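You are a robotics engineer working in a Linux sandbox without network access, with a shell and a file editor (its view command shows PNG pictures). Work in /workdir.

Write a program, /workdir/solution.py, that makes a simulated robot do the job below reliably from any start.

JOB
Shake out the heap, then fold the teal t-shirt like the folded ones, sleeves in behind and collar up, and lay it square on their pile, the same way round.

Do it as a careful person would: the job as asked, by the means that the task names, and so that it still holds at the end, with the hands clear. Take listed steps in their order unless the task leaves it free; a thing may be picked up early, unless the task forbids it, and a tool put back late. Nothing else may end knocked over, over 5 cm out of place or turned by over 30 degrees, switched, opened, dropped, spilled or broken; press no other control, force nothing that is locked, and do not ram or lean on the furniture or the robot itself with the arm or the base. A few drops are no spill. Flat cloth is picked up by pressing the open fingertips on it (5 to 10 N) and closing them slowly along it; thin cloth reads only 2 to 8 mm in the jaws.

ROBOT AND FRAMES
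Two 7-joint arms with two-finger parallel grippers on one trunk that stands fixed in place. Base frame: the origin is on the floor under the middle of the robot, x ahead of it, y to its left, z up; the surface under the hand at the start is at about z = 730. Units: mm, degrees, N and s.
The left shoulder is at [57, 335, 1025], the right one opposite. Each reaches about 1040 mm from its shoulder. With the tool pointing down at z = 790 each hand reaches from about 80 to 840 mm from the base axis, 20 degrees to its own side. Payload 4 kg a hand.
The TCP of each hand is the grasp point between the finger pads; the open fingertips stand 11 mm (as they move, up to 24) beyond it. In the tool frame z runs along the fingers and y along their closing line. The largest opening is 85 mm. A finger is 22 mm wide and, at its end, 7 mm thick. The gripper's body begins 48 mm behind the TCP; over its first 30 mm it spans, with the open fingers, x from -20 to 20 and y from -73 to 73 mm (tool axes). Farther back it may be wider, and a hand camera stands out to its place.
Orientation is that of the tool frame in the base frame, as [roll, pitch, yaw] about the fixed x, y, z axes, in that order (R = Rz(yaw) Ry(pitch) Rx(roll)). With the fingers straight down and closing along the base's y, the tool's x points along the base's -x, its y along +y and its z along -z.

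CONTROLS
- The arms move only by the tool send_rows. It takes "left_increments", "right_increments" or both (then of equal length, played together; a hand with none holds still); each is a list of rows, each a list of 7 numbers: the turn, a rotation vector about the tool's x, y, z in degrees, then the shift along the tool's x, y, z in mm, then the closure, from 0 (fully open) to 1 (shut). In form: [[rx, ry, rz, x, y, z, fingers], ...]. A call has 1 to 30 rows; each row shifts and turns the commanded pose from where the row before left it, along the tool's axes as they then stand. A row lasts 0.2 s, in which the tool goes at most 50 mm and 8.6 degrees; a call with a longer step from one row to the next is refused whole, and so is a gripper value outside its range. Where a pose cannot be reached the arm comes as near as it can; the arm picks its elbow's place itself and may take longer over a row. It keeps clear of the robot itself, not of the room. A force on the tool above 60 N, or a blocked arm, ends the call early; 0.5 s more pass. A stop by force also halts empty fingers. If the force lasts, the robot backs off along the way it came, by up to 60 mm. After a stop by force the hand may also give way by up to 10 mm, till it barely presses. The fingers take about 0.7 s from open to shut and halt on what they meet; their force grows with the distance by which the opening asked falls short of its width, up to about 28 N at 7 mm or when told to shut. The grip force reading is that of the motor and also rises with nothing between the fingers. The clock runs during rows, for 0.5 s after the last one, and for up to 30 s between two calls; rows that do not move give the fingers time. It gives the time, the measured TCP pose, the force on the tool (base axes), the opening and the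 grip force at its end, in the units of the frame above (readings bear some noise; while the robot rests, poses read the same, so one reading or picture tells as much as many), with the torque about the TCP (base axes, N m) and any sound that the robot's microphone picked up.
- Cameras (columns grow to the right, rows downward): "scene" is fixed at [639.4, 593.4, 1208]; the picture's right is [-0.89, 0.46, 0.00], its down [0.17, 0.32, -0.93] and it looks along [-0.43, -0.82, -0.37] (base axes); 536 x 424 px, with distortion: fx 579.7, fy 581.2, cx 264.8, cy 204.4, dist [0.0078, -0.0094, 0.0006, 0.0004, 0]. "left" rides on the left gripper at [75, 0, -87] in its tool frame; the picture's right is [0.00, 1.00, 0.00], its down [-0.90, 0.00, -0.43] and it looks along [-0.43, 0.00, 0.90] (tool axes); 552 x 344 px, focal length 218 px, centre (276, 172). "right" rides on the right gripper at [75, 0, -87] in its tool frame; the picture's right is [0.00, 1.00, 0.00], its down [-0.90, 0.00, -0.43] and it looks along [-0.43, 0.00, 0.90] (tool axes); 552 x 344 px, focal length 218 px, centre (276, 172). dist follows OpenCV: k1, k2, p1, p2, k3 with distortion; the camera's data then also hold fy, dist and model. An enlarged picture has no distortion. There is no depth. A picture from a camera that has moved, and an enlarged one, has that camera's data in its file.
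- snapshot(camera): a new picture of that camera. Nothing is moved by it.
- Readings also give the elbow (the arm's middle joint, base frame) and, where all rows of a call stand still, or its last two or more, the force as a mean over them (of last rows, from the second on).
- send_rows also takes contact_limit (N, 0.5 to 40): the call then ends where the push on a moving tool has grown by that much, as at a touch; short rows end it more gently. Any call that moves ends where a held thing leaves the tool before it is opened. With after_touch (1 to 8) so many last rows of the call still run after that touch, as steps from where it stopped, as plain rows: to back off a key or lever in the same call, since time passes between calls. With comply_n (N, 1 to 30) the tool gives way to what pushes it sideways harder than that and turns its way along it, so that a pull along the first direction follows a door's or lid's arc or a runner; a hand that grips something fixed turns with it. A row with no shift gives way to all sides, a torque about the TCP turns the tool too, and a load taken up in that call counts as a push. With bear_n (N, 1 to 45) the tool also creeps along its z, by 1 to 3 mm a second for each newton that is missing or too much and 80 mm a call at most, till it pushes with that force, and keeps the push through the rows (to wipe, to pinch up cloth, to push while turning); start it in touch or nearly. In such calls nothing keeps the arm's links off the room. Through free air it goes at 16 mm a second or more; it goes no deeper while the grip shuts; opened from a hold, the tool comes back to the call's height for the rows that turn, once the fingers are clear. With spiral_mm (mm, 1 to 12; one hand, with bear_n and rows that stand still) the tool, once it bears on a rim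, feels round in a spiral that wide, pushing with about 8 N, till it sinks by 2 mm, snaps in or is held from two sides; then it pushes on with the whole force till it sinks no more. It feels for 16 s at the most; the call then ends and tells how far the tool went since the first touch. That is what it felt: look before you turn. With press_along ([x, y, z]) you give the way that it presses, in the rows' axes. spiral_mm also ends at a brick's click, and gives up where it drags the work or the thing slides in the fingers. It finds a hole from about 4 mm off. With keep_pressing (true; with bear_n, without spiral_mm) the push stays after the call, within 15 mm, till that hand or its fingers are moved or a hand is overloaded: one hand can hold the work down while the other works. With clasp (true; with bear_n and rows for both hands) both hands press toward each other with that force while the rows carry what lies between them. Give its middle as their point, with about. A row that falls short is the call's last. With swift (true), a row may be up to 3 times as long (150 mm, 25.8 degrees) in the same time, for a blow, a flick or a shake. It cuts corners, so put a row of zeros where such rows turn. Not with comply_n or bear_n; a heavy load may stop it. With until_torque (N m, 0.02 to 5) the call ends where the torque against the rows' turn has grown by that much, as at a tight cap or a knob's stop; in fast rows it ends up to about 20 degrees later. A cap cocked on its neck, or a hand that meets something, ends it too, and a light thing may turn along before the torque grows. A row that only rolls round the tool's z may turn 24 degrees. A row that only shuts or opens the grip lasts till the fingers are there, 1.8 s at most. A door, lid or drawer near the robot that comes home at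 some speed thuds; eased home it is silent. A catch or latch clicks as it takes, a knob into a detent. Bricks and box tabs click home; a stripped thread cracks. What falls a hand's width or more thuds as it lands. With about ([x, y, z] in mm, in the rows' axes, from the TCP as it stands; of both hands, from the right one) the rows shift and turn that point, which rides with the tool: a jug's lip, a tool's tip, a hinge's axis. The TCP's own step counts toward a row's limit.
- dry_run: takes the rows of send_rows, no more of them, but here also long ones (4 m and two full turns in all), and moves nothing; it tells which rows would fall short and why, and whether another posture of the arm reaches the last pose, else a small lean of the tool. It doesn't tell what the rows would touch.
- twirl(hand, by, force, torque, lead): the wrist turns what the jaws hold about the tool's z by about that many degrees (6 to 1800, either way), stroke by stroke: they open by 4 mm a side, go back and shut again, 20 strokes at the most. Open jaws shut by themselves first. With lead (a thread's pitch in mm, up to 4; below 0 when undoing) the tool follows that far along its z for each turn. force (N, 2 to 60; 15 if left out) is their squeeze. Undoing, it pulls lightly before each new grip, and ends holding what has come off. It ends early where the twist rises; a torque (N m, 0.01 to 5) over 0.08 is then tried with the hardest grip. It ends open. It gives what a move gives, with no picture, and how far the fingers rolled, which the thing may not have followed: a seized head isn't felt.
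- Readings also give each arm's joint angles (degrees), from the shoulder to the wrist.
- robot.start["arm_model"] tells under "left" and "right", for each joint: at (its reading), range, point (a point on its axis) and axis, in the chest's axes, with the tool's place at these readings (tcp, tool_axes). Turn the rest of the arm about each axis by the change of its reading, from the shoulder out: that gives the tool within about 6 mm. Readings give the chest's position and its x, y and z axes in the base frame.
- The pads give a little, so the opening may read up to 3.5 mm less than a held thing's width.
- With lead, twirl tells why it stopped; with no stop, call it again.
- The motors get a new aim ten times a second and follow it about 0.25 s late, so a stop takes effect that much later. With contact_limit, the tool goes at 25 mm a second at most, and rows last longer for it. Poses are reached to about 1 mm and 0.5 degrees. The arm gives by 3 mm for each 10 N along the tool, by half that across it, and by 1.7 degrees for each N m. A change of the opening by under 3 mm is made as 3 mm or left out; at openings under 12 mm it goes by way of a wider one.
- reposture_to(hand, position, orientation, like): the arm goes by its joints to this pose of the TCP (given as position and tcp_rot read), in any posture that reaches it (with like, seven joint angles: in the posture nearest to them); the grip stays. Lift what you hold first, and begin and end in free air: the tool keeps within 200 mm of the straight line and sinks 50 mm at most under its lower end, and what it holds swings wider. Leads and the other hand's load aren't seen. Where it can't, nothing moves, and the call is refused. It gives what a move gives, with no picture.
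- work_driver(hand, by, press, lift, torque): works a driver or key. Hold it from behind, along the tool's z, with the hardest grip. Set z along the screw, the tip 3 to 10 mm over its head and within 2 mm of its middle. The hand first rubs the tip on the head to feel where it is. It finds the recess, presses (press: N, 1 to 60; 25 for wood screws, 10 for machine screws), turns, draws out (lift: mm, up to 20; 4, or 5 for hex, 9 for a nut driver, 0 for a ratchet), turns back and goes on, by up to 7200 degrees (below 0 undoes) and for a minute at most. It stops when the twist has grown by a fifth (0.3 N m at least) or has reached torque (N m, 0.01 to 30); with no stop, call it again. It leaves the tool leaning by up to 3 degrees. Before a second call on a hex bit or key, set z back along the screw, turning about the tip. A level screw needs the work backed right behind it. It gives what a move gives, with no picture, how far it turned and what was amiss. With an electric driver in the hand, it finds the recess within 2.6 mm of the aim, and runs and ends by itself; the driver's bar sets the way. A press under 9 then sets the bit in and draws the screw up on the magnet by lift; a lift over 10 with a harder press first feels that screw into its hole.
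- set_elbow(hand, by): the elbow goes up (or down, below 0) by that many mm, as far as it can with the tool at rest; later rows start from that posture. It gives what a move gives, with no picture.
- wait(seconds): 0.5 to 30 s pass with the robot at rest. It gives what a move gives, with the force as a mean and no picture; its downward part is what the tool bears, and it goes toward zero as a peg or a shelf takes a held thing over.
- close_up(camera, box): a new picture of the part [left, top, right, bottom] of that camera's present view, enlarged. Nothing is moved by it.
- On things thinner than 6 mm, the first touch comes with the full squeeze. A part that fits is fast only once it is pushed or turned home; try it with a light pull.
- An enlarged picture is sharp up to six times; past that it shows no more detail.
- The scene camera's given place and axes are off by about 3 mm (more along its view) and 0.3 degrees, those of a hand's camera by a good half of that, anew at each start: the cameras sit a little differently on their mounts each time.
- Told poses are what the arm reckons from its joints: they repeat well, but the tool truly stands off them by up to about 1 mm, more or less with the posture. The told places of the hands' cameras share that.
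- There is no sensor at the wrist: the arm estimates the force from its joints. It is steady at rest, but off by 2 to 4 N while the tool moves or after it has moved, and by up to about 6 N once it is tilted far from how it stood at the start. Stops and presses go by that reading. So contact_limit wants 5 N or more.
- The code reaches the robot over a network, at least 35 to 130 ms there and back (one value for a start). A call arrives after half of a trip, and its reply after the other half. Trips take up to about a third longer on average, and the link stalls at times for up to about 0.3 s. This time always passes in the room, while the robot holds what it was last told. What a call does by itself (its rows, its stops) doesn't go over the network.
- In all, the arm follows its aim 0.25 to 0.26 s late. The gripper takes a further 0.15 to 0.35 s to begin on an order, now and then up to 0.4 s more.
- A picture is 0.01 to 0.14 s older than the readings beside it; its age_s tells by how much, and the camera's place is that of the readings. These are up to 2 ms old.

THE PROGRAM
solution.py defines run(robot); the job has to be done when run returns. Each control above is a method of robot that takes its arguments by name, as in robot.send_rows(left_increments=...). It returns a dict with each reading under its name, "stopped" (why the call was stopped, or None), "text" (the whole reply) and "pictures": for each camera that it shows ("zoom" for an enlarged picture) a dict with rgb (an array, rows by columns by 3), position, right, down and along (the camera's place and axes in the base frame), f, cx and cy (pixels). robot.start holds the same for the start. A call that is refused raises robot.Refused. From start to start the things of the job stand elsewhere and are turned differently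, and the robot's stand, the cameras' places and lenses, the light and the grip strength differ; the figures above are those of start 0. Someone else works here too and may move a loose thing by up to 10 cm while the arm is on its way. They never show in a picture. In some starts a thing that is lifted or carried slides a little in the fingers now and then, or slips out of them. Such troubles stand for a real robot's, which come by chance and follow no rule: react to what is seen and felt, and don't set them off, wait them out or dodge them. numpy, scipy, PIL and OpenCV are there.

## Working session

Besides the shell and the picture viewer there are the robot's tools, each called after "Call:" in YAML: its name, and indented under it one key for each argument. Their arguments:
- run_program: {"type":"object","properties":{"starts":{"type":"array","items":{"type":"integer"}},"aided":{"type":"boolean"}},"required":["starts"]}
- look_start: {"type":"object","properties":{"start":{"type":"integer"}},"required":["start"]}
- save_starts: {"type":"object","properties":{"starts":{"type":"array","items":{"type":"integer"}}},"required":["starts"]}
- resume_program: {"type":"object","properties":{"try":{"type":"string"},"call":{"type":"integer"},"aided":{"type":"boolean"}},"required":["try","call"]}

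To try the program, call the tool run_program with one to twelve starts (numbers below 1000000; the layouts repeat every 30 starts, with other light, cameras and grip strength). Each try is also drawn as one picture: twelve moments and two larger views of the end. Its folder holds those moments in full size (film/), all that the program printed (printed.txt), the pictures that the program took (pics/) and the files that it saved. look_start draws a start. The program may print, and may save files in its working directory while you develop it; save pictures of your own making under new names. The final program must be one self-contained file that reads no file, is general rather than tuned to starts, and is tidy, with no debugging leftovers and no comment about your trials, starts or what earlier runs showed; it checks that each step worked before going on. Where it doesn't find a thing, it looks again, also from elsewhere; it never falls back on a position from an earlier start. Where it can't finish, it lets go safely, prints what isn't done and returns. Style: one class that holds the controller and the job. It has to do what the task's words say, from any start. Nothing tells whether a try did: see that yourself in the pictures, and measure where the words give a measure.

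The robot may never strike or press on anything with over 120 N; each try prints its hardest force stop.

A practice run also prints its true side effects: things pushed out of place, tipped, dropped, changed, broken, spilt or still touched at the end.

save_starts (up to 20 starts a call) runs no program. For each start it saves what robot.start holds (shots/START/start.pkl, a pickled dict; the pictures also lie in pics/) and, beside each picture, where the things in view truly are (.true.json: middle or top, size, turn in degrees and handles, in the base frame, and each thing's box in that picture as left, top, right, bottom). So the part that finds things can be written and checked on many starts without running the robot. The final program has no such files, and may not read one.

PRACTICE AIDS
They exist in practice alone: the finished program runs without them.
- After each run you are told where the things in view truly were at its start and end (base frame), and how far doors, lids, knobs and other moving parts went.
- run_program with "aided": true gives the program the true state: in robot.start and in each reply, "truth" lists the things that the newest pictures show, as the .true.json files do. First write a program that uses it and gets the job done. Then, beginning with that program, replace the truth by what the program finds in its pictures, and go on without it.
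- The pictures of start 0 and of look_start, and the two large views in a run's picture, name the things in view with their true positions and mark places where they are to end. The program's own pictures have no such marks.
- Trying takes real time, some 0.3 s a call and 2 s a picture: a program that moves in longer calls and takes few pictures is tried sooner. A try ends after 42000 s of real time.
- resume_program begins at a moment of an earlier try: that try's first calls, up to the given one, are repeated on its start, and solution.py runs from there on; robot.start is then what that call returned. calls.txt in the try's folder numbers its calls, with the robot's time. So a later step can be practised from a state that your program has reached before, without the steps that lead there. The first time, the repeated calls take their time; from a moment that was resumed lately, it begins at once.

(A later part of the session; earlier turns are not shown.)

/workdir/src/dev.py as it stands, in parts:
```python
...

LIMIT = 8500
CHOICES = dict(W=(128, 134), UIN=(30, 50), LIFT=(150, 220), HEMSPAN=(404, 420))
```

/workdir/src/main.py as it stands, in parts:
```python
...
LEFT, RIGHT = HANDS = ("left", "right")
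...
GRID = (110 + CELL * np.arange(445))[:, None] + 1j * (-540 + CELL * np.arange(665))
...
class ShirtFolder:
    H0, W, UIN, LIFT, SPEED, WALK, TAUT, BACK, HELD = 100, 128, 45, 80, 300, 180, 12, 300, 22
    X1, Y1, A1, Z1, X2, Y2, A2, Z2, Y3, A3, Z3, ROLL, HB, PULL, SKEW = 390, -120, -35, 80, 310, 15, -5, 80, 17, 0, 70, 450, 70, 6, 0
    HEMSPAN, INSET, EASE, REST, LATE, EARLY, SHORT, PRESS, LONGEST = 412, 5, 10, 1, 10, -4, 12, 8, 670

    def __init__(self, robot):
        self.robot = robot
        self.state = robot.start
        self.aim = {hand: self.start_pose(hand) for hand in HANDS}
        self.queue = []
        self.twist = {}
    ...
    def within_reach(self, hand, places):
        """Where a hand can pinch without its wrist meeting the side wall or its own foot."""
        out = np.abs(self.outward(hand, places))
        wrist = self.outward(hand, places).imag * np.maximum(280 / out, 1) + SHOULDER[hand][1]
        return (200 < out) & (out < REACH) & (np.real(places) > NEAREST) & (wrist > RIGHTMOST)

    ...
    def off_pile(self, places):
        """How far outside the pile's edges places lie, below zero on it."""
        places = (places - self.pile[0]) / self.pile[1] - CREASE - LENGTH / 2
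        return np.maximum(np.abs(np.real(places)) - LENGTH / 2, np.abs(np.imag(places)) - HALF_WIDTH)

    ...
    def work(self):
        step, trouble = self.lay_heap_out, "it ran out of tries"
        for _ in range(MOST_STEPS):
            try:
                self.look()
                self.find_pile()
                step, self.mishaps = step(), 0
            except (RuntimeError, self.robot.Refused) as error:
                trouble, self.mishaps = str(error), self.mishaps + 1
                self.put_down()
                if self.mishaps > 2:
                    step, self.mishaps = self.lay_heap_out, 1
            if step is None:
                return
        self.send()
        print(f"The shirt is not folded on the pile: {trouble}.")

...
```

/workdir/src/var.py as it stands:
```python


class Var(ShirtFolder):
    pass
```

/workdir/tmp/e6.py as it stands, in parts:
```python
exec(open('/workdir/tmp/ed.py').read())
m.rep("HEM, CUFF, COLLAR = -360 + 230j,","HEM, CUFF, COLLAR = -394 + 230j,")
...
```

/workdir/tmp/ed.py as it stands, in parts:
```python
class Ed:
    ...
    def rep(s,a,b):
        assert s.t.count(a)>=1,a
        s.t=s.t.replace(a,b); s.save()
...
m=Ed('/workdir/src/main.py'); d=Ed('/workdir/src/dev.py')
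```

```bash
cd /workdir; sed -n 330,640p src/main.py
```

```text
    def off_pile(self, places):
        """How far outside the pile's edges places lie, below zero on it."""
        places = (places - self.pile[0]) / self.pile[1] - CREASE - LENGTH / 2
        return np.maximum(np.abs(np.real(places)) - LENGTH / 2, np.abs(np.imag(places)) - HALF_WIDTH)

    def floor(self, place, margin=0.0):
        return PILE_TOP if self.off_pile(place) < margin else TABLE

    def grip_near(self, hand, place, yaw, radius=120, inset=10, track=None):
        """The place nearest to the given one where both fingertips come down on the shirt, and the yaw there.

        Their middles stay inset from the edge that they close along. With track the place is sought in that direction.
        """
        yaw = self.level_grip(hand, place, yaw)[0]
        spots = GRID[self.shirt & (np.abs(GRID - place) < radius)]
        spots = spots[self.within_reach(hand, spots) & (np.abs(self.off_pile(spots) - 12) > 32)]
        for pad in np.add.outer([inset, -inset], [0.5j * JAW + 3j, -0.5j * JAW - 3j]).flat:
            spots = spots[sample(self.distance, spots + pad * toward(yaw)) < -3 * self.mishaps]
        if not len(spots):
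            raise RuntimeError("there is no cloth to pinch")
        aside = 5 * np.abs(((spots - place) / track).imag) if track else 0
        return spots[np.argmin(np.abs(spots - place) + aside)], yaw

    def two_grips(self, right, left, turn=0.0, **options):
        """Grips near two places, closing across the line between them or turned from that, if the arms can take them."""
        line, places = line_of(right, left), {LEFT: left, RIGHT: right}
        try:
            grips = {hand: self.grip_near(hand, place, line + turn, **options) for hand, place in places.items()}
        except RuntimeError:
            return None
        return grips if abs(line - 90) < 112 and self.room_for_both({hand: grips[hand][0] for hand in HANDS}) else None

    def choose_turns(self, stops):
        """Half turns of the hands that suit wrists and cameras at all stops, each of (place, yaw) by hand."""
        hands = list(stops[0])

        def strain(turns):
            rolls, worst = [], 0.0
            for stop in stops:
                cameras = []
                for hand, turn in zip(hands, turns):
                    place, yaw = stop[hand]
                    cameras.append(place + 75 * toward(yaw + turn))
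                    rolls.append(abs(yaw + turn - heading(self.outward(hand, place))))
                    worst = max(worst, rolls[-1], -270 - cameras[-1].imag)
                if len(cameras) == 2:
                    worst = max(worst, 245 - abs(cameras[0] - cameras[1]))
            return max(worst, 130) + 0.1 * np.mean(rolls)

        return dict(zip(hands, min((180.0 * (np.array(turns) - 3) for turns in np.ndindex(*[7] * len(hands))), key=strain)))

    def pinch(self, grips, line=0.0, later=(), force=8):
        """Presses the open fingertips on the cloth and shuts them. grips: (place, yaw) by hand.

        later holds (middle, line, span) of the poses that the pair of hands will pass.
        """
        stops = [grips] + [{hand: (middle + SIDE[hand] * span / 2 * toward(turned), grips[hand][1] + turned - line) for hand in grips}
                           for middle, turned, span in later]
        turns, down = self.choose_turns(stops), {}
        for hand, (place, yaw) in grips.items():
            down[hand] = self.pose(hand, place, self.floor(place) + 9, *self.level_grip(hand, place, yaw + turns[hand]), JAW)
        self.go(self.make_room({hand: np.r_[pose[:2], TABLE + 156, pose[3:]] for hand, pose in down.items()}))
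        down = self.make_room(down, level=True)
        self.glide(down, speed=300)
        self.send()
        if any(np.linalg.norm(self.position(hand)[:2] - down[hand][:2]) > 12 for hand in grips):
            raise RuntimeError("the cloth is out of reach")
        self.twist.update({hand: down[hand][3] - line for hand in grips})
        lean = max(abs(flat(pose[4:6])) for pose in down.values())
        self.squeeze(list(grips), [JAW] * (3 + int(lean / 15)) + [0.8 * JAW, 0.6 * JAW, 0.4 * JAW, 0, 0, 0], force)
        weak = [hand for hand in grips if self.state[hand + "_finger_force"] < 10]
        if weak:
            self.squeeze(weak, [max(self.state[hand + "_grip_width"] for hand in weak) + 6] * 2 + [0, 0, 0])

    def squeeze(self, hands, openings, force=8):
        """Runs the fingers through these openings while they bear on the cloth."""
        self.settle()
        rest = self.aim
        for step, opening in enumerate(openings):
            rub = {hand: 0.6 * (-1) ** step * toward(rest[hand][3]) for hand in hands}
            self.aim = {**rest, **{hand: rest[hand] + [rub[hand].real, rub[hand].imag, 0, 0, 0, 0, opening - rest[hand][6]] for hand in hands}}
            self.pause(1)
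        self.send(hands, bear_n=force)
        self.settle()

    def release(self, sweep=0j, hands=None):
        """Queues opening the fingers, brushing them along by sweep and lifting them off the cloth."""
        hands = hands or list(self.twist)
        self.twist = {hand: twist for hand, twist in self.twist.items() if hand not in hands}
        self.set_fingers(hands, JAW)
        for shift, rise in ((0j, 1), (0j, 1), (sweep, 4)):
            self.glide({hand: self.pose(hand, flat(self.aim[hand]) + shift, self.aim[hand][2] + rise) for hand in hands}, speed=150, ease=False)
        self.glide({hand: self.pose(hand, z=self.aim[hand][2] + 130) for hand in hands}, speed=400, ease=False)

    def put_down(self):
        """Lowers whatever is still held to the table and lets go of it."""
        self.queue = []
        hands, self.twist, self.collar_way = list(self.twist), {}, 0j
        self.settle()
        self.glide({hand: self.pose(hand, z=PILE_TOP + 66) for hand in hands if self.aim[hand][2] > PILE_TOP + 66}, speed=400)
        self.release(hands=hands or HANDS)

    # ------------------------------------------------------------------ seeing

    def look_pose(self, hand, shift=0j):
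        place, turn = LOOKOUTS[hand]
        out = self.outward(hand, place + shift)
        return self.pose(hand, place + shift, 1318, heading(out) + turn, 25 * unit(out))

    def set_fingers(self, hands, opening):
        self.aim = {**self.aim, **{hand: np.r_[self.aim[hand][:6], opening] for hand in hands}}
        self.pause(2)

    def look(self, hands=HANDS, shift=0j):
        """Raises the hands, takes their pictures and finds the shirt in them."""
        self.go({hand: self.look_pose(hand, shift) for hand in hands})
        if any(self.aim[hand][6] < 85 for hand in hands):
            self.set_fingers(hands, 85)
            self.send()
        self.pictures = [self.robot.snapshot(camera=hand)["pictures"][hand] for hand in hands]
        self.find_shirt(TABLE + 4)

    def colours(self, z):
        """Maps, at a height, of where all cameras see the shirt's teal, the pile's purple and a print."""
        fingers = [FINGERS_IN_VIEW, FINGERS_IN_VIEW * [-1, 1] + [552, 0]]
        clear = cv2.fillPoly(np.ones(self.pictures[0]["rgb"].shape[:2], np.float32), fingers, 0)
        shares = np.full((3, *GRID.shape), np.inf)
        for picture in self.pictures:
            pixels = pixels_of(picture, GRID, z)
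            seen = cv2.remap(clear, pixels, None, cv2.INTER_LINEAR) > 0.99
            rgb = cv2.GaussianBlur(cv2.remap(np.float32(picture["rgb"]), pixels, None, cv2.INTER_LINEAR), (0, 0), 1)
            brightness = rgb.sum(2)
            table = seen & (brightness > np.percentile(brightness[seen], 55))
            red, green, blue = np.moveaxis(rgb / np.median(rgb[table], 0), 2, 0)
            contrast = np.array([(green - red) / 0.085, (blue - green) / 0.14, (red - blue) / 0.25])
            shares = np.where(seen, np.minimum(shares, contrast), shares)
        return np.isfinite(shares) & (shares > 1)

    def find_shirt(self, z):
        teal, purple, ink = self.colours(z)
        teal = ndimage.binary_opening(teal)
        if teal.sum() * CELL ** 2 < 8000:
            raise RuntimeError("the shirt is not in view")
        labels = ndimage.label(ink)[0]
        rims = [np.bincount(labels[ndimage.binary_dilation(cloth, iterations=6)], minlength=labels.max() + 1) for cloth in (teal, purple)]
        self.ink = ink & (rims[0] > rims[1])[labels]
        self.shirt = ndimage.binary_fill_holes(largest(ndimage.binary_closing(teal | self.ink, iterations=4)))
        self.distance = signed_distance(self.shirt)

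    def find_pile(self):
        """Updates the placement of the pile's top shirt, unless too little of it shows."""
        top = ndimage.binary_fill_holes(largest(ndimage.binary_opening(self.colours(PILE_TOP - 6)[1], iterations=2)))
        if top.sum() * CELL ** 2 > 1.6 * HALF_WIDTH * LENGTH:
            self.pile = self.fit(signed_distance(top), outline(-HALF_WIDTH + 2, HALF_WIDTH - 2, CREASE + 4))

    @staticmethod
    def refine(distance, shape, placement):
        """Draws an outline onto the nearest edges. Gives its placement and the length that then matches."""
        (points, normals), (origin, axis) = shape, placement
        for reach in (24, 18, 14, 10, 8, 6, 6, 6):
            places = origin + axis * points
            gaps, ways = sample(distance, places), slope(distance, places)
            weights = np.exp(-(gaps / reach) ** 2 / 2) * (dot(ways, axis * normals) > 0.85)
            rates = np.c_[ways.real, ways.imag, dot(ways, 1j * axis * points) / 300]
            step = -np.linalg.solve(rates.T @ (weights[:, None] * rates) + 0.5 * np.eye(3), rates.T @ (weights * gaps))
            origin, axis = origin + flat(step), axis * np.exp(1j * step[2] / 300)
        return (origin, axis), 6 * weights.sum()

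    def fit(self, distance, shape, way=0j):
        """The placement at which an outline follows most of a region's edge and leaves least of it out.

        Its axis is sought near way, if that is given.
        """
        edge = GRID[np.abs(distance) < 1][::3]
        points, normals = shape[0][::2], shape[1][::2]
        middle, turns = edge.mean(), heading(slope(distance, edge)[:, None] / normals)
        votes = np.zeros((90, 120, 120), np.float32)
        for change in (-2, -1, 0, 1, 2):
            turn = (np.round(turns / 4).astype(int) + change) % 90
            origin = (edge[:, None] - toward(4 * turn) * points - middle) / 10 + 60.5 + 60.5j
            np.add.at(votes, (turn, *(np.clip(part, 0, 119).astype(int) for part in (origin.real, origin.imag))), 1)
        votes = ndimage.gaussian_filter(votes, (0.5, 0.9, 0.9), mode="wrap")
        votes[dot(toward(4 * np.arange(90)), way) < 0.7 * abs(way)] = 0
        peaks = np.argwhere((votes == ndimage.maximum_filter(votes, 5, mode="wrap")) & (votes > 0))
        results = []
        for turn, row, column in peaks[np.argsort(-votes[tuple(peaks.T)])[:30]]:
            (origin, axis), matched = self.refine(distance, shape, (middle + 10 * complex(row - 60, column - 60), toward(4 * turn)))
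            left_out = ((distance < -6) & ~enclosed(origin + axis * points)).sum() * CELL ** 2
            results.append((matched - left_out / 50, (origin, axis)))
        return max(results, key=lambda result: result[0])[1]

    def on_shirt(self, places):
        return self.placement[0] + self.placement[1] * places

    def cloth(self, placement):
        """The places that the shirt covers, counted as on a shirt at this placement."""
        return (GRID[self.shirt] - placement[0]) / placement[1]

    def misfit(self, shape):
        """By how much the shirt falls short of each point of an outline, and how far it sticks out of it."""
        places = self.on_shirt(shape[0])
        return sample(self.distance, places), signed_distance(enclosed(places))[self.shirt].max()

    def face_up(self):
        return (self.ink & (np.abs(GRID - self.on_shirt(PRINT)) < 85)).sum() * CELL ** 2 > 3000

    def find_collar(self):
        """The collar's two tips and a place on each shoulder, if the collar shows on the shirt's edge."""
        pixels = max(cv2.findContours(np.uint8(self.shirt), cv2.RETR_EXTERNAL, cv2.CHAIN_APPROX_NONE)[0], key=len)[:, 0]
        rim = evenly(ndimage.gaussian_filter1d(GRID[pixels[:, 1], pixels[:, 0]], 1, mode="wrap"), 2)
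        bend = heading((np.roll(rim, -11) - rim) / (rim - np.roll(rim, 11)))
        tips = np.flatnonzero((bend == ndimage.maximum_filter1d(bend, 17, mode="wrap")) & (bend > 25))
        best, least = None, 11.0
        for first in tips:
            for last in [tip for tip in np.r_[tips, tips + len(rim)] if 48 < tip - first < 95]:
                chord = rim[last % len(rim)] - rim[first]
                walk = (rim.take(range(first - 38, last + 39), mode="wrap") - rim[first]) / unit(chord)
                neck = walk[38:-38]
                curve = np.clip(4 * neck.real * (1 - neck.real / abs(chord)) / abs(chord), 0, 1) ** 0.8
                sag = curve @ neck.imag / (curve @ curve + 1e-9)
                falls = heading(np.array([-walk[0].conj(), walk[-1] - abs(chord)]))
                errors = np.r_[(abs(chord) - 143) / 16, (sag - 16) / 8, np.std(neck.imag - sag * curve) / 2.5, (falls - 28) / 17]
                chest = rim[first] + chord / 2 + 120j * unit(chord)
                if errors @ errors < least and sample(self.distance, chest)[0] < -45:
                    best, least = (first, last), errors @ errors
        if best is None:
            return None
        shoulders = []
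        for tip, step in zip(best, (-1, 1)):
            bends = np.abs(bend.take(tip + step * np.arange(25, self.WALK // 2), mode="wrap"))
            shoulders.append(tip + step * (25 + np.argmax(np.r_[bends > 35, True])))
        return rim.take(best, mode="wrap"), rim.take(shoulders, mode="wrap")

    def edge_at(self, side, along):
        """How far from its middle line the shirt ends on one side, at these places along it."""
        cloth = self.cloth(self.placement)
        return np.array([(side * cloth.imag[np.abs(cloth.real - place) < 3]).max(initial=0) for place in along])

    def straight_edge(self, side, start, end):
        """The line that one side follows, as its distance from the middle line and its slant, and how far the side strays from it."""
        along = np.arange(start, end, 12)
        edge = self.edge_at(side, along)
        slant, width = stats.siegelslopes(edge, along)
        return width, side * slant, np.abs(edge - width - slant * along).max()

    # ------------------------------------------------------------------ shaking out

    def hang_and_trail(self, height):
        """Lifts the shirt in the right hand, shakes it and draws it out on the table, up to a height of the hand.

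        Gives its loose tip, the heading in which that points and the length from the hand to it.
        """
        top, end = 680 + 130j, 330 - 390j
        self.glide({RIGHT: self.pose(RIGHT, z=TABLE + 176)},
                   {RIGHT: self.pose(RIGHT, top, 1516, heading(self.outward(RIGHT, top)))}, speed=550)
        for shift, z in ((-40j, 1426), (0, 1516), (-40j, 1426), (0, 1516)):
            self.glide({RIGHT: self.pose(RIGHT, top + shift, z)}, ease=False)
        self.pause(2)
        self.glide({RIGHT: self.pose(RIGHT, end, TABLE + height, heading(self.outward(RIGHT, end)))}, speed=400)
        self.look([LEFT])
        cloth = GRID[self.shirt]
        tip = cloth[np.argmax(dot(cloth, top - end))]
        return tip, heading(top - end), abs(tip - end) + 0.55 * height

    def lay_by_diagonal(self):
        """Hangs the shirt from its lowest tip till it hangs from corner to corner, and lays it down by these."""
        middle, self.lays, self.collar_way = GRID[self.shirt].mean(), 0, 0j
        cloth = GRID[self.shirt & (self.distance < -12) & self.within_reach(RIGHT, GRID) & (self.off_pile(GRID) > 45)]
        tip = cloth[np.argmax(np.abs(cloth - middle))] if len(cloth) else middle
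        self.go({LEFT: self.look_pose(LEFT)})
        self.pinch({RIGHT: self.grip_near(RIGHT, tip, heading(middle - tip), 400)})
        tip, way, length = self.hang_and_trail(86)
        for _ in range(4):
            self.release()
            self.pinch({RIGHT: self.grip_near(RIGHT, tip, way)})
            tip, way, length = self.hang_and_trail(206)
            if length > 640:
                break
        self.pinch({LEFT: self.grip_near(LEFT, tip, way)}, way, [(450 + 0j, 100, 700)])
        self.twist[RIGHT] = self.aim[RIGHT][3] - way
        self.hang_and_lay(400 - 405j, 100, 440, length - 60, 800)

    def hang_and_lay(self, end, line, drop, span, longest=None, sweep=0.0):
        """Lifts the shirt in both hands, shakes it and lays it down across the table, the right hand ending at end.

        The cloth hangs by drop. With longest the hands feel for the span, up to that, at which it is taut.
        """
        away, top = toward(line - 90) * np.sign(600 - end.real), TABLE + drop + 16
        start = end + (longest or span) / 2 * toward(line) + away * (drop + 25)
        self.carry(start - 200 * away, line, span, top - 20)
        span, last = self.pull_taut(longest) if longest else (span, span + self.LATE)
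        start = end + span / 2 * toward(line) + away * (drop + 25)
        for back, dip in ((70, 0), (180, 50)):
            self.glide(self.pair(start - back * away, line, span, top - dip), ease=False)
        self.glide(self.pair(start, line, span, top), speed=450, ease=False)
        self.pause(self.REST)
        middle = end + (span + last) / 4 * toward(line)
        stops = [self.pair(middle + back * away, line, width, TABLE + rise) for back, rise, width in ((26, 30, max(span, last)), (0, 9, last))]
        for stop in stops:
            stop[LEFT][2] += self.floor(flat(stops[1][LEFT]), 35) - TABLE
        self.glide(*stops, speed=400)
        self.release(-sweep * away)

    def pull_taut(self, longest):
        """Moves the hands apart till the cloth between them pulls back. Gives spans at which it is taut and at ease."""
        self.send()
        (middle, line, span), z = self.held_line(), self.aim[RIGHT][2]
        self.settle()
        self.glide(self.pair(middle, line, longest, z), speed=50, ease=False)
        self.send(contact_limit=6)
```

```bash
cd /workdir; python3 - <<'E'
exec(open('/workdir/tmp/ed.py').read())
m.rep("H0, W, UIN, LIFT, SPEED, WALK, TAUT, BACK, HELD = 100, 128, 45, 80, 300, 180, 12, 300, 22","H0, W, UIN, LIFT, SPEED, WALK, BACK, HELD = 108, 132, 41, 118, 400, 180, 245, 22")
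m.rep("= 390, -120, -35, 80, 310, 15, -5, 80, 17, 0, 70, 450, 70, 6, 0","= 402, -142, -46, 100, 285, -20, -10, 72, 8, -5, 78, 430, 78, 10, 20")
d.rep("LIMIT = 8500","LIMIT = 9300")
d.rep("CHOICES = dict(W=(128, 134), UIN=(30, 50), LIFT=(150, 220), HEMSPAN=(404, 420))","CHOICES = dict(W=(130, 134), PRESS=(8, 16), LONGEST=(660, 685), HEMSPAN=(404, 420))")
E
cat tmp/ed.py; cat sim/go.py; sed -n 1,60p sim/es.py
```

```text
class Ed:
    def __init__(s,p): s.p=p; s.t=open(p).read()
    def rep(s,a,b):
        assert s.t.count(a)>=1,a
        s.t=s.t.replace(a,b); s.save()
    def between(s,a,b,new):
        i=s.t.index(a); j=s.t.index(b,i) if b else len(s.t); s.t=s.t[:i]+new+s.t[j:]; s.save()
    def save(s): open(s.p,'w').write(s.t)
m=Ed('/workdir/src/main.py'); d=Ed('/workdir/src/dev.py')
import sys, os, shutil, time, traceback
os.environ['OMP_NUM_THREADS']=os.environ['OPENBLAS_NUM_THREADS']='1'
from robot import *
cv2.setNumThreads(1)
G={}; exec(compile(open('/workdir/src/main.py').read(),'/workdir/src/main.py','exec'),G); exec(compile(open('/workdir/src/var.py').read(),'var','exec'),G); exec(compile(open('/workdir/src/dev.py').read(),'dev','exec'),G)
def episode(n,film=False,prep=None,top=1,**kw):
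    d=f'/workdir/tmp/sim/{n}'; shutil.rmtree(d,ignore_errors=True); os.makedirs(d); G['Dev'].folder=d
    r=Robot(n,out=film or None,**kw); s=G[os.environ.get('CLS','Dev')](r); t=time.time(); note=r.note; r.note=lambda m:(s.log('   ##',m),r.warn.append(m))
    def few(f):
        def call(*a):
            keep,r.layers=r.layers,top
            try: return f(*a)
            finally: r.layers=keep
        return call
    s.lay_by_diagonal=few(s.lay_by_diagonal); s.lay_by_shoulders=few(s.lay_by_shoulders)
    try: (prep or (lambda r,s:s.work()))(r,s)
    except Exception: traceback.print_exc()
    if not os.environ.get('Q'): print(n,r.judge(),f'{time.time()-t:.0f}s',[w[:60] for w in r.warn][:6],flush=True)
    if film: r.save_film(d+'/film.png')
    return r,s
if __name__=='__main__':
    for n in eval(sys.argv[1]): episode(n,**eval(sys.argv[2] if len(sys.argv)>2 else '{}'))
from op import *
import json
R=dict(UIN=(25,62),BACK=(120,320),HB=(40,130),H0=(40,170),ROLL=(150,520),LIFT=(30,170),SKEW=(-60,120),X1=(300,470),Y1=(-240,-40),A1=(-80,-15),Z1=(35,170),
       X2=(200,360),Y2=(-70,50),A2=(-45,15),Z2=(35,170),Y3=(-25,40),A3=(-15,15),Z3=(25,100),PULL=(0,22),SPEED=(200,500))
if len(sys.argv)>3: R=eval(open(sys.argv[3]).read())
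lo,hi=np.array(list(R.values()),float).T; DB=sys.argv[1]
def load():
    rows=[json.loads(l) for l in open(DB)] if os.path.exists(DB) else []
    if len(rows)<60: return rows,None,None
    X=np.array([r['x'] for r in rows]); y=np.log([r['y'] for r in rows]); F=np.array([[r['n']==k for k in(11,10,5,3,25,18)]+[r['bend']-11,r['lay']==1,r['lay']==2,r['mu'],r['mt']] for r in rows],float)
    t=np.arange(len(y))/len(y); A=np.c_[F,t,t*t]; y=y-F@np.linalg.lstsq(A,y,rcond=None)[0][:F.shape[1]]
    return rows,X,y
def dist():
    rows,X,y=load()
    if X is None: return np.full(len(lo),.5),np.eye(len(lo))*.27**2
    k=np.arange(len(y))[-max(150,len(y)//2):]; k=k[np.argsort(y[k])[:max(15,len(k)//6)]]; C=np.cov(X[k].T)
    return X[k].mean(0),.5*C+.5*np.diag(np.diag(C))+np.eye(len(lo))*.05**2
if sys.argv[2]=='show':
    rows,X,y=load(); mu,C=dist(); print(len(rows),[round(np.median([r['y'] for r in rows[i:i+100]]),1) for i in range(0,len(rows),100)])
    print('dict('+','.join(f'{k}={v:.0f}' for k,v in zip(R,lo+mu*(hi-lo)))+')'); print(dict(zip(R,np.round(np.sqrt(np.diag(C))*(hi-lo)).tolist())))
    for key in('n','lay','bend'): print(key,{v:round(np.median([r['y'] for r in rows[-300:] if r[key]==v]),1) for v in {r[key] for r in rows}})
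    sys.exit()
rs=np.random.RandomState(os.getpid()); end=time.time()+float(sys.argv[2])
while time.time()<end:
    x=np.clip(rs.multivariate_normal(*dist()),0,1); row=dict(x=x.round(3).tolist(),n=int(rs.choice([11,10,5,3,25,18])),bend=int(rs.choice([9,13])),lay=[1,2,None][rs.randint(3)],mu=rs.uniform(.5,.9),mt=rs.uniform(.5,.9))
    try: row['y']=float(run(row['n'],dict(zip(R,lo+x*(hi-lo))),dict(bend=row['bend'],mu=row['mu'],mu_table=row['mt']),row['lay']))
    except Exception as e: print(repr(e)); continue
    open(DB,'a').write(json.dumps(row)+'\n')
```

```bash
cd /workdir/sim; (CLS=Real timeout 550 python3 go.py "[33,40]"); for n in 33 40; do grep -E ">>|XX|pile:|strip|first|second|taut" /workdir/tmp/sim/$n/log.txt | cut -c1-170 | grep -v pinch; done
```

```text
The shirt is not folded on the pile: the right hand is empty.
33 {'ok': False, 'edges': [67.0, 30.0, -487.0, -459.0], 'neck': [74.0, -465.0], 'up': -0.05, 'top': 0.21, 'wob': 0, 'zmax': 830, 't': 432, 'awake': 0, 'calls': 132} 30s []
The shirt is not folded on the pile: it ran out of tries.
40 {'ok': False, 'edges': [-359.0, -81.0, -648.0, -434.0], 'neck': [-45.0, -456.0], 'up': 0.77, 'top': 0.92, 'wob': 0, 'zmax': 794, 't': 1364, 'awake': 532, 'calls': 349} 493s ['right upper WALL [  64. -334. 1025.] [ -39. -444. 1418.]', 'left tips not level -6']
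[    1 c  11.9] >> lay_by_diagonal 
[    1 c  22.1] XX lay_by_diagonal RuntimeError('the right hand is empty')
[    1 c  22.1] >> put_down 
[    2 c  31.4] >> lay_by_diagonal 
[    3 c  41.6] XX lay_by_diagonal RuntimeError('the right hand is empty')
[    3 c  41.6] >> put_down 
[    4 c  50.8] >> lay_by_diagonal 
[    4 c  61.0] XX lay_by_diagonal RuntimeError('the right hand is empty')
[    4 c  61.0] >> put_down 
[    5 c  70.2] >> lay_by_diagonal 
[    6 c  80.4] XX lay_by_diagonal RuntimeError('the right hand is empty')
[    6 c  80.4] >> put_down 
[    7 c  89.7] >> lay_by_diagonal 
[    7 c  99.9] XX lay_by_diagonal RuntimeError('the right hand is empty')
[    7 c  99.9] >> put_down 
[    8 c 109.1] >> lay_by_diagonal 
[    8 c 119.3] XX lay_by_diagonal RuntimeError('the right hand is empty')
[    8 c 119.3] >> put_down 
[    9 c 128.6] >> lay_by_diagonal 
[   10 c 138.8] XX lay_by_diagonal RuntimeError('the right hand is empty')
[   10 c 138.8] >> put_down 
[   11 c 148.0] >> lay_by_diagonal 
[   11 c 158.2] XX lay_by_diagonal RuntimeError('the right hand is empty')
[   11 c 158.2] >> put_down 
[   12 c 167.4] >> lay_by_diagonal 
[   12 c 177.6] XX lay_by_diagonal RuntimeError('the right hand is empty')
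[   12 c 177.6] >> put_down 
[   13 c 186.9] >> lay_by_diagonal 
[   13 c 197.1] XX lay_by_diagonal RuntimeError('the right hand is empty')
[   13 c 197.1] >> put_down 
[   14 c 206.3] >> lay_by_diagonal 
[   15 c 216.5] XX lay_by_diagonal RuntimeError('the right hand is empty')
[   15 c 216.5] >> put_down 
[   16 c 225.8] >> lay_by_diagonal 
[   16 c 236.0] XX lay_by_diagonal RuntimeError('the right hand is empty')
[   16 c 236.0] >> put_down 
[   17 c 245.2] >> lay_by_diagonal 
[   18 c 255.4] XX lay_by_diagonal RuntimeError('the right hand is empty')
[   18 c 255.4] >> put_down 
[   19 c 264.6] >> lay_by_diagonal 
[   19 c 274.8] XX lay_by_diagonal RuntimeError('the right hand is empty')
[   19 c 274.8] >> put_down 
[   20 c 284.1] >> lay_by_diagonal 
[   20 c 294.3] XX lay_by_diagonal RuntimeError('the right hand is empty')
[   20 c 294.3] >> put_down 
[   21 c 303.5] >> lay_by_diagonal 
[   22 c 313.7] XX lay_by_diagonal RuntimeError('the right hand is empty')
[   22 c 313.7] >> put_down 
[   23 c 323.0] >> lay_by_diagonal 
[   23 c 333.2] XX lay_by_diagonal RuntimeError('the right hand is empty')
[   23 c 333.2] >> put_down 
[   24 c 342.4] >> lay_by_diagonal 
[   24 c 352.6] XX lay_by_diagonal RuntimeError('the right hand is empty')
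[   24 c 352.6] >> put_down 
[   25 c 361.8] >> lay_by_diagonal 
[   26 c 372.0] XX lay_by_diagonal RuntimeError('the right hand is empty')
[   26 c 372.0] >> put_down 
[   27 c 381.3] >> lay_by_diagonal 
[   27 c 391.5] XX lay_by_diagonal RuntimeError('the right hand is empty')
[   27 c 391.5] >> put_down 
[   28 c 400.7] >> lay_by_diagonal 
[   28 c 410.9] XX lay_by_diagonal RuntimeError('the right hand is empty')
[   28 c 410.9] >> put_down 
[   29 c 420.2] >> lay_by_diagonal 
[   29 c 430.4] XX lay_by_diagonal RuntimeError('the right hand is empty')
[   29 c 430.4] >> put_down 
[    1 c  11.9] >> lay_by_diagonal 
[    2 c  22.1] >> hang_and_trail (86,)
[   15 c  40.4] >> hang_and_trail (206,)
[   24 c  58.6] >> hang_and_trail (206,)
[   34 c  76.7] >> hang_and_trail (206,)
[   44 c  94.7] >> hang_and_trail (206,)
[   53 c 110.7] >> hang_and_lay ((400-405j), 100, 440, (638), 800)
[   55 c 115.0] taut from 638 at 724
[   61 c 133.6] >> shake_out 
[   61 c 133.6] >> lay_by_shoulders (array([603 +14j, 309+268j]),)
[   65 c 152.0] >> hang_and_lay ((870-291j), 90, 580, (363))
[   70 c 171.5] >> shake_out 
[   70 c 171.5] >> fold_first_side ((800-331j),)
[   70 c 171.5] >> lay_by_hem 
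[   71 c 187.6] >> hang_and_lay ((232-215j), 78, 660, (396), None, 20)
[   77 c 209.5] >> shake_out 
[   77 c 209.5] >> fold_first_side ((857-163j),)
[   77 c 209.5] >> lay_by_hem 
[   78 c 225.6] >> hang_and_lay ((232-215j), 78, 660, (416), None, 20)
[   83 c 247.7] >> shake_out 
[   83 c 247.7] >> fold_first_side ((867-176j),)
[   83 c 247.7] >> lay_by_hem 
[   83 c 263.8] >> hang_and_lay ((232-215j), 78, 660, (416), None, 20)
[   89 c 285.9] >> shake_out 
[   89 c 285.9] >> fold_first_side ((878-158j),)
[   89 c 285.9] first: widths [229. 224.] length 594
[   91 c 302.0] >> hang_and_lay ((450-400j), 90, 479, (604), 685, 30)
[   93 c 306.9] taut from 605 at 679
[   98 c 326.5] >> fold_second_side 
[   98 c 326.5] second: width 137 stray 65 neck 0 False
[   98 c 326.5] >> lay_by_diagonal 
[   99 c 337.1] >> hang_and_trail (86,)
[  106 c 355.4] >> hang_and_trail (206,)
[  116 c 373.4] >> hang_and_trail (206,)
[  127 c 391.5] >> hang_and_trail (206,)
[  137 c 409.5] >> hang_and_trail (206,)
[  146 c 425.5] >> hang_and_lay ((400-405j), 100, 440, (584), 800)
[  151 c 431.5] taut from 585 at 755
[  157 c 450.1] >> shake_out 
[  157 c 450.1] >> lay_by_hem 
[  158 c 466.2] >> hang_and_lay ((232-215j), 78, 660, (416), None, 20)
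[  165 c 488.1] >> shake_out 
[  165 c 488.1] >> lay_by_hem 
[  166 c 504.2] >> hang_and_lay ((925-250j), 97, 650, (389), None, 20)
[  172 c 525.6] >> shake_out 
[  172 c 525.6] >> lay_by_shoulders (array([655  -307j, 923 +22j]),)
[  175 c 544.6] >> hang_and_lay ((870-309j), 90, 580, (398))
[  180 c 564.2] >> shake_out 
[  180 c 564.2] >> lay_by_shoulders (array([648-345j, 906.        -182j]),)
[  184 c 583.2] >> hang_and_lay ((870-251j), 90, 580, (282))
[  190 c 602.7] >> shake_out 
[  190 c 602.7] >> lay_by_diagonal 
[  191 c 612.9] >> hang_and_trail (86,)
[  200 c 631.1] >> hang_and_trail (206,)
[  209 c 649.2] >> hang_and_trail (206,)
[  220 c 665.2] >> hang_and_lay ((400-405j), 100, 440, (582), 800)
[  224 c 670.8] taut from 583 at 738
[  228 c 689.4] >> shake_out 
[  229 c 689.4] >> lay_by_shoulders (array([348-387j, 625-170j]),)
[  232 c 707.8] >> hang_and_lay ((870-282j), 90, 580, (344))
[  236 c 727.3] >> shake_out 
[  237 c 727.3] >> lay_by_shoulders (array([271  +7j, 555-269j]),)
[  239 c 745.7] >> hang_and_lay ((250-294j), 90, 580, (368))
[  245 c 766.3] >> shake_out 
[  245 c 766.3] >> lay_by_shoulders (array([731-262j, 600 +12j]),)
[  248 c 784.7] >> hang_and_lay ((870-250j), 90, 580, (280))
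[  253 c 804.2] >> shake_out 
[  253 c 804.2] >> lay_by_diagonal 
[  254 c 814.4] >> hang_and_trail (86,)
[  263 c 832.8] >> hang_and_trail (206,)
[  272 c 850.9] >> hang_and_trail (206,)
[  281 c 868.9] >> hang_and_trail (206,)
[  290 c 887.0] >> hang_and_trail (206,)
[  300 c 903.0] >> hang_and_lay ((400-405j), 100, 440, (475), 800)
[  304 c 909.3] taut from 476 at 664
[  310 c 927.9] >> shake_out 
[  310 c 927.9] >> lay_by_hem 
[  310 c 927.9] >> lay_by_diagonal 
[  312 c 938.1] >> hang_and_trail (86,)
[  323 c 956.6] >> hang_and_trail (206,)
[  331 c 974.6] >> hang_and_trail (206,)
[  341 c 992.7] >> hang_and_trail (206,)
[  351 c1010.7] >> hang_and_trail (206,)
[  360 c1026.7] >> hang_and_lay ((400-405j), 100, 440, (532), 800)
[  365 c1033.3] taut from 532 at 731
[  370 c1051.9] >> shake_out 
[  370 c1051.9] >> lay_by_hem 
[  370 c1051.9] >> lay_by_diagonal 
[  371 c1062.1] >> hang_and_trail (86,)
[  379 c1080.5] >> hang_and_trail (206,)
[  387 c1098.6] >> hang_and_trail (206,)
[  396 c1114.6] >> hang_and_lay ((400-405j), 100, 440, (633), 800)
[  399 c1119.2] taut from 634 at 733
[  404 c1137.8] >> shake_out 
[  404 c1137.8] >> lay_by_shoulders (array([481+138j , 274+298j]),)
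[  408 c1156.4] >> hang_and_lay ((250-230j), 90, 580, (240))
[  415 c1176.9] >> shake_out 
[  416 c1176.9] >> lay_by_shoulders (array([758-195j, 396  -2j]),)
[  419 c1195.3] >> hang_and_lay ((870-304j), 90, 580, (388))
[  425 c1214.8] >> shake_out 
[  425 c1214.8] >> lay_by_diagonal 
[  426 c1225.2] >> hang_and_trail (86,)
[  435 c1243.7] >> hang_and_trail (206,)
[  445 c1261.7] >> hang_and_trail (206,)
[  455 c1279.8] >> hang_and_trail (206,)
[  465 c1297.8] >> hang_and_trail (206,)
[  473 c1313.8] >> hang_and_lay ((400-405j), 100, 440, (480), 800)
[  478 c1320.4] taut from 480 at 688
[  483 c1339.0] >> shake_out 
[  484 c1339.0] >> lay_by_hem 
[  485 c1355.4] >> hang_and_lay ((232-215j), 78, 660, (416), None, 20)
```

```bash
cd /workdir; sed -n 1,22p tmp/sim/33/log.txt | cut -c1-260; sed -n 300,330p src/main.py; python3 - <<'E'
import cv2,numpy as np
a=[cv2.imread(f'/workdir/tmp/sim/33/dbg_{k:02d}.png') for k in (1,2,3)]+[cv2.imread(f'/workdir/tmp/sim/40/dbg_{k:02d}.png') for k in (7,8,9,10,11,12)]
cv2.imwrite('/workdir/tmp/a.png',cv2.resize(np.vstack([np.hstack(a[i:i+3]) for i in (0,3,6)]),None,fx=.7,fy=.7,interpolation=cv2.INTER_AREA))
E
```

```text
[    0 c   0.0] choices {'W': 134, 'PRESS': 8, 'LONGEST': 660, 'HEMSPAN': 420}
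[    0 c   6.0] went left | l 410,330,1340 e0,-0,0 F-1,-2,0 w85.0 g0 q4,-6,4,62,0,99,1 el-0,3,-1 | r 444,-120,1114 e0,0,0 F-1,-1,-1 w85.0 g0 q10,19,-29,73,9,90,143 el27,-41,-3
[    0 c  11.9] went right | l 410,330,1340 e0,-0,0 F-0,1,2 w85.0 g0 q4,-6,4,62,0,99,1 el-0,3,-1 | r 412,-81,1340 e0,-0,0 F-1,-0,-1 w85.0 g0 q39,5,5,50,-1,99,-18 el-0,-1,0
[    1 c  11.9]    pile middle (386+445j) 0.0
[    1 c  11.9] >> lay_by_diagonal 
[    1 c  11.9] >> pinch ({'right': ((286+86j), (-29))},)
[    1 c  18.2] went right | l 410,330,1340 e0,-0,0 F-2,-3,0 w85.0 g0 q4,-6,4,62,0,99,1 el-0,3,-1 | r 286,86,910 e0,0,0 F-0,1,-1 w85.0 g0 q64,30,4,93,-2,57,91 el-2,3,2
[    1 c  19.7] sent 4 | l 410,330,1340 e-0,0,-0 F-0,2,0 w85.0 g0 q4,-6,4,62,0,99,1 el-0,3,-1 | r 286,86,763 e0,0,0 F1,-0,-1 w40.0 g0 q63,44,3,101,-4,36,92 el-2,4,2
[    1 c  22.1] sent 9 bear_n | l 410,330,1340 e0,0,0 F1,2,1 w85.0 g0 q4,-6,4,62,0,99,1 el-0,3,-1 | r 286,86,754 e0,0,-8 F0,2,9 w0.0 g0 q63,44,3,101,-4,36,92 el-2,4,2
[    1 c  22.1] XX pinch RuntimeError('the right hand is empty')
[    1 c  22.1] XX lay_by_diagonal RuntimeError('the right hand is empty')
[    1 c  22.1] >> put_down 
[    1 c  24.4] sent 8 | l 410,330,1340 e0,0,0 F2,-2,-2 w85.0 g0 q4,-6,4,62,0,99,1 el-0,3,-1 | r 286,86,890 e0,0,0 F1,1,1 w40.0 g0 q64,31,4,95,-2,54,91 el-3,3,2
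[    2 c  30.3] went right | l 410,330,1340 e0,0,0 F-1,0,-0 w85.0 g0 q4,-6,4,62,0,99,1 el-0,3,-1 | r 412,-81,1340 e0,-0,0 F-0,1,-2 w40.0 g0 q39,5,5,50,-1,99,-18 el-0,-1,0
[    2 c  31.4] sent 2 | l 410,330,1340 e0,0,0 F2,-0,-0 w85.0 g0 q4,-6,4,62,0,99,1 el-0,3,-1 | r 412,-81,1340 e-0,0,-0 F-1,-1,-2 w85.0 g0 q39,5,5,50,-1,99,-18 el-0,-1,0
[    2 c  31.4] >> lay_by_diagonal 
[    2 c  31.4] >> pinch ({'right': ((292+86j), (-29))},)
[    2 c  37.7] went right | l 410,330,1340 e0,0,0 F-0,-2,-1 w85.0 g0 q4,-6,4,62,0,99,1 el-0,3,-1 | r 292,86,910 e0,0,0 F-0,2,1 w85.0 g0 q63,30,4,92,-2,58,92 el-2,3,2
[    3 c  39.1] sent 4 | l 410,330,1340 e0,0,0 F-1,-0,2 w85.0 g0 q4,-6,4,62,0,99,1 el-0,3,-1 | r 292,86,763 e0,0,0 F-1,-0,-0 w40.0 g0 q63,44,3,100,-4,36,93 el-2,4,2
[    3 c  41.6] sent 9 bear_n | l 410,330,1340 e0,0,0 F-0,1,0 w85.0 g0 q4,-6,4,62,0,99,1 el-0,3,-1 | r 292,86,754 e0,0,-8 F-0,0,8 w0.0 g0 q63,44,3,100,-4,36,93 el-2,4,2
[    3 c  41.6] XX pinch RuntimeError('the right hand is empty')
[    3 c  41.6] XX lay_by_diagonal RuntimeError('the right hand is empty')
            steps = np.concatenate(list(rows.values()))
            if np.linalg.norm(steps[:, :3], axis=1).max() > 8.5 or np.linalg.norm(steps[:, 3:6], axis=1).max() > 49.5:
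                rows["swift"] = True
            self.state = self.robot.send_rows(**rows, **options)
            if self.state["stopped"]:
                self.queue = []
                self.aim = dict(min(batch, key=lambda row: sum(np.linalg.norm(row[hand][:3] - self.position(hand)) for hand in hands)))
                self.settle()
                if "contact_limit" not in options:
                    raise RuntimeError(self.state["stopped"])
        self.check_hold()

    def settle(self):
        """Takes the places where the hands are as their aims."""
        self.aim = {hand: np.r_[self.position(hand), self.aim[hand][3:]] for hand in HANDS}

    def check_hold(self):
        for hand in self.twist:
            if self.state[hand + "_grip_width"] < 1.0:
                raise RuntimeError(f"the {hand} hand is empty")

    # ------------------------------------------------------------------ gripping

    def level_grip(self, hand, place, yaw):
        """The nearest yaw, and the tilt, with which both fingertips reach the table at a place."""
        out = heading(self.outward(hand, place))
        lean = np.clip(0, *self.lean_range(hand, place, TABLE + 25))
        limit = max(55 - 1.5 * abs(lean), 0) if lean else 90
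        off = np.clip(wrap(yaw - out, 180), -limit, limit)
        return yaw + off - wrap(yaw - out, 180), toward(out + off) * lean / np.cos(np.radians(off))
```

View /workdir/tmp/a.png

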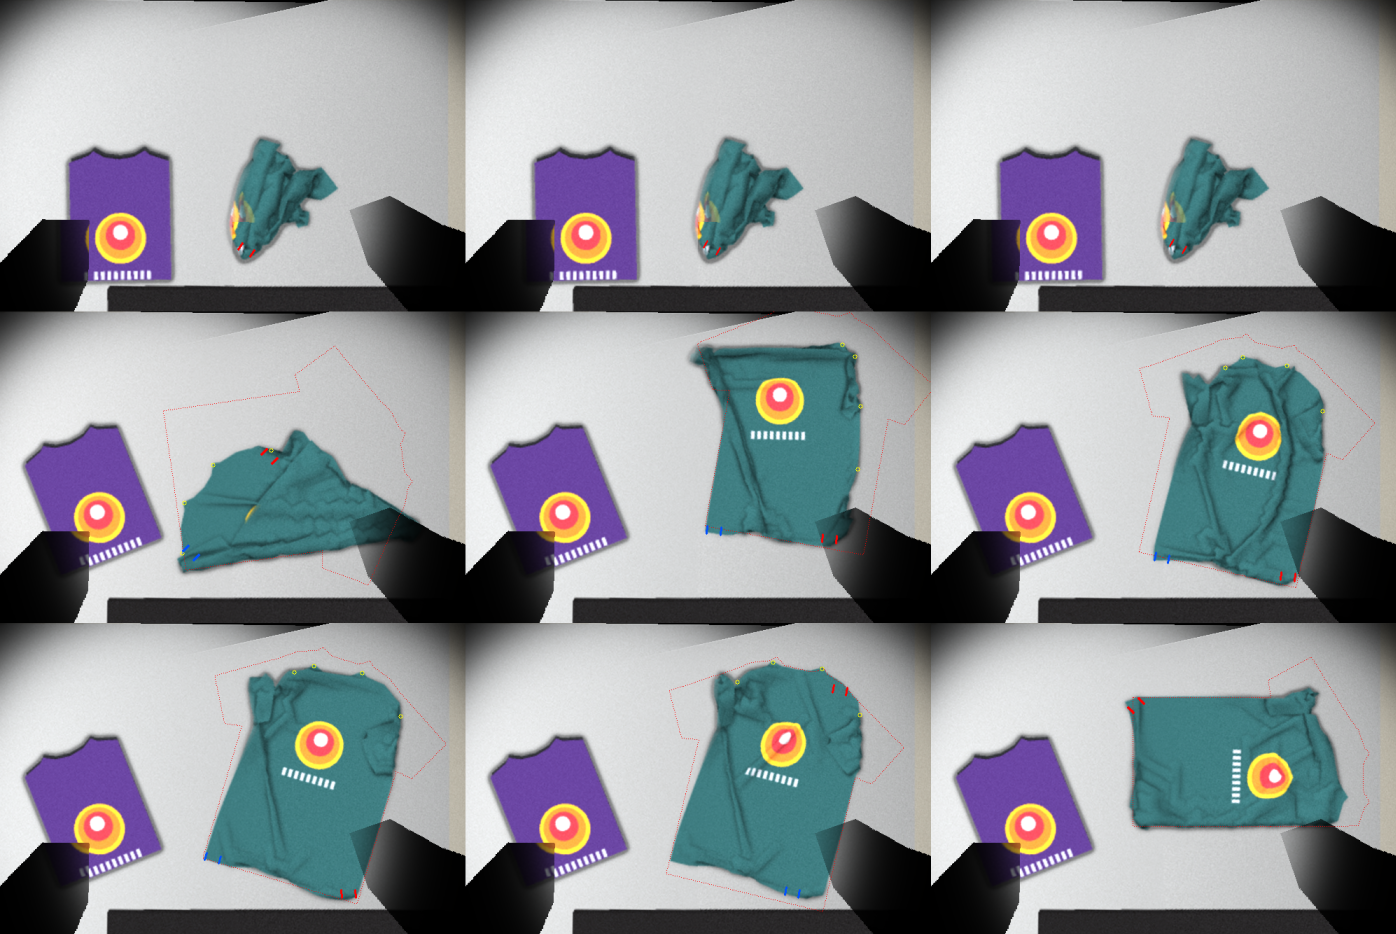

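```bash
cd /workdir; python3 - <<'E'
exec(open('/workdir/tmp/ed.py').read())
m.rep("""                if self.mishaps > 2:
                    step, self.mishaps = self.lay_heap_out, 1
""","""                if self.mishaps > 2:
                    step = self.lay_heap_out
""")
m.rep("< -3 * self.mishaps]","< -3 * min(self.mishaps, 3)]")
m.rep("""        cloth = GRID[self.shirt & (self.distance < -12) & self.within_reach(RIGHT, GRID) & (self.off_pile(GRID) > 45)]
""","""        inner = self.distance < max(-16 - 14 * self.mishaps, 0.8 * self.distance.min())
        cloth = GRID[inner & self.within_reach(RIGHT, GRID) & (self.off_pile(GRID) > 45)]
""")
E
cd sim; pkill -STOP -f es.py; (CLS=Real timeout 400 python3 go.py "[33]" &  CLS=Real timeout 400 python3 go.py "[41]"; wait); pkill -CONT -f es.py; for n in 33 41; do grep -E ">>|XX|pile:|strip|first|second|taut" /workdir/tmp/sim/$n/log.txt | cut -c1-170 | grep -v -E "pinch|hang_and|shake_out" | tail -14; done
```

```text
The shirt is not folded on the pile: the right hand is empty.
41 {'ok': False, 'edges': [-105.0, 198.0, -606.0, -530.0], 'neck': [-166.0, -679.0], 'up': 0.51, 'top': 0.61, 'wob': 0, 'zmax': 784, 't': 1417, 'awake': 566, 'calls': 364} 353s ['right closes without pressing']
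[  305 c 955.2] XX lay_by_diagonal RuntimeError('the right hand is empty')
[  305 c 955.2] >> put_down 
[  306 c 964.5] >> lay_by_hem 
[  306 c 964.5] >> lay_by_diagonal 
[  306 c 974.7] XX lay_by_diagonal RuntimeError('the right hand is empty')
[  306 c 974.7] >> put_down 
[  307 c 983.9] >> lay_by_hem 
[  307 c 983.9] >> lay_by_diagonal 
[  344 c1088.2] taut from 545 at 689
[  350 c1106.8] >> lay_by_hem 
[  350 c1106.8] >> lay_by_diagonal 
[  364 c1156.3] taut from 604 at 723
[  368 c1174.9] >> lay_by_shoulders (array([576 -10j, 348+252.j        ]),)
[  376 c1212.7] >> lay_by_diagonal 
[  227 c 868.7] >> lay_by_shoulders (array([397-395j, 530  -42j]),)
[  232 c 906.4] >> lay_by_diagonal 
[  248 c 955.9] taut from 615 at 715
[  253 c 974.5] >> lay_by_diagonal 
[  289 c1078.9] taut from 516 at 665
[  293 c1097.5] >> lay_by_shoulders (array([600-155j, 490 +71j]),)
[  299 c1135.0] >> lay_by_shoulders (array([913 -74j , 633+120j]),)
[  304 c1173.1] >> lay_by_diagonal 
[  332 c1259.1] taut from 604 at 738
[  335 c1277.7] >> lay_by_shoulders (array([447-344j, 621 +44j]),)
[  340 c1315.4] >> lay_by_hem 
[  344 c1352.8] >> fold_first_side ((391+34j),)
[  344 c1352.8] >> lay_by_hem 
[  349 c1390.8] >> lay_by_shoulders (array([492+131j, 377 -62j]),)
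```

```bash
cd /workdir; pkill -CONT -f es.py; ps aux | grep -E "es.py|go.py" | grep -v grep | cut -c1-100; for n in 33 41; do echo == $n; grep -E ">>|XX|pile:|strip|first|second|taut" /workdir/tmp/sim/$n/log.txt | cut -c1-130 | grep -v -E "pinch|hang_and|shake_out" | head -24; done; python3 - <<'E'
import cv2,numpy as np,glob
a=[]
for n in (33,41):
    f=sorted(glob.glob(f'/workdir/tmp/sim/{n}/dbg_*.png')); a+=[cv2.imread(k) for k in f[4:16]]
cv2.imwrite('/workdir/tmp/a.png',cv2.resize(np.vstack([np.hstack(a[i:i+4]) for i in range(0,24,4)]),None,fx=.5,fy=.5,interpolation=cv2.INTER_AREA))
E
```

```text
== 33
[    1 c  11.9] >> lay_by_diagonal 
[    1 c  22.1] XX lay_by_diagonal RuntimeError('the right hand is empty')
[    1 c  22.1] >> put_down 
[    2 c  31.4] >> lay_by_diagonal 
[   38 c 135.7] taut from 500 at 644
[   43 c 154.3] >> lay_by_hem 
[   43 c 154.3] >> lay_by_diagonal 
[   80 c 258.3] taut from 585 at 719
[   85 c 276.9] >> lay_by_diagonal 
[  109 c 344.6] taut from 608 at 717
[  113 c 363.2] >> lay_by_diagonal 
[  150 c 468.3] taut from 479 at 663
[  155 c 486.9] >> lay_by_diagonal 
[  193 c 591.6] taut from 462 at 632
[  197 c 610.2] >> lay_by_hem 
[  197 c 610.2] >> lay_by_diagonal 
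[  215 c 659.9] taut from 600 at 731
[  219 c 678.5] >> lay_by_hem 
[  219 c 678.5] >> lay_by_diagonal 
[  219 c 688.7] XX lay_by_diagonal RuntimeError('the right hand is empty')
[  219 c 688.7] >> put_down 
[  220 c 698.0] >> lay_by_hem 
[  220 c 698.0] >> lay_by_diagonal 
[  257 c 802.3] taut from 579 at 713
== 41
[    1 c  11.9] >> lay_by_diagonal 
[   37 c 116.5] taut from 533 at 693
[   41 c 135.1] >> lay_by_shoulders (array([418-405j, 564-114j ]),)
[   48 c 172.8] >> lay_by_hem 
[   53 c 210.8] >> fold_first_side ((820+12j),)
[   53 c 210.8] >> lay_by_hem 
[   58 c 249.0] >> fold_first_side ((748+55j),)
[   58 c 249.0] >> lay_by_hem 
[   63 c 287.2] >> fold_first_side ((767+73j),)
[   63 c 287.2] >> lay_by_hem 
[   68 c 325.4] >> lay_by_hem 
[   72 c 363.6] >> lay_by_diagonal 
[  108 c 468.4] taut from 468 at 641
[  113 c 487.0] >> lay_by_diagonal 
[  151 c 592.4] taut from 473 at 662
[  154 c 611.0] >> lay_by_diagonal 
[  189 c 715.5] taut from 469 at 622
[  193 c 734.1] >> lay_by_diagonal 
[  221 c 818.8] taut from 635 at 712
[  225 c 837.4] >> lay_by_shoulders (array([370 -405j, 534 -40j]),)
[  225 c 853.5] XX lay_by_shoulders RuntimeError('the right hand is empty')
[  225 c 853.5] >> put_down 
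[  227 c 868.7] >> lay_by_shoulders (array([397-395j, 530  -42j]),)
[  232 c 906.4] >> lay_by_diagonal 
```

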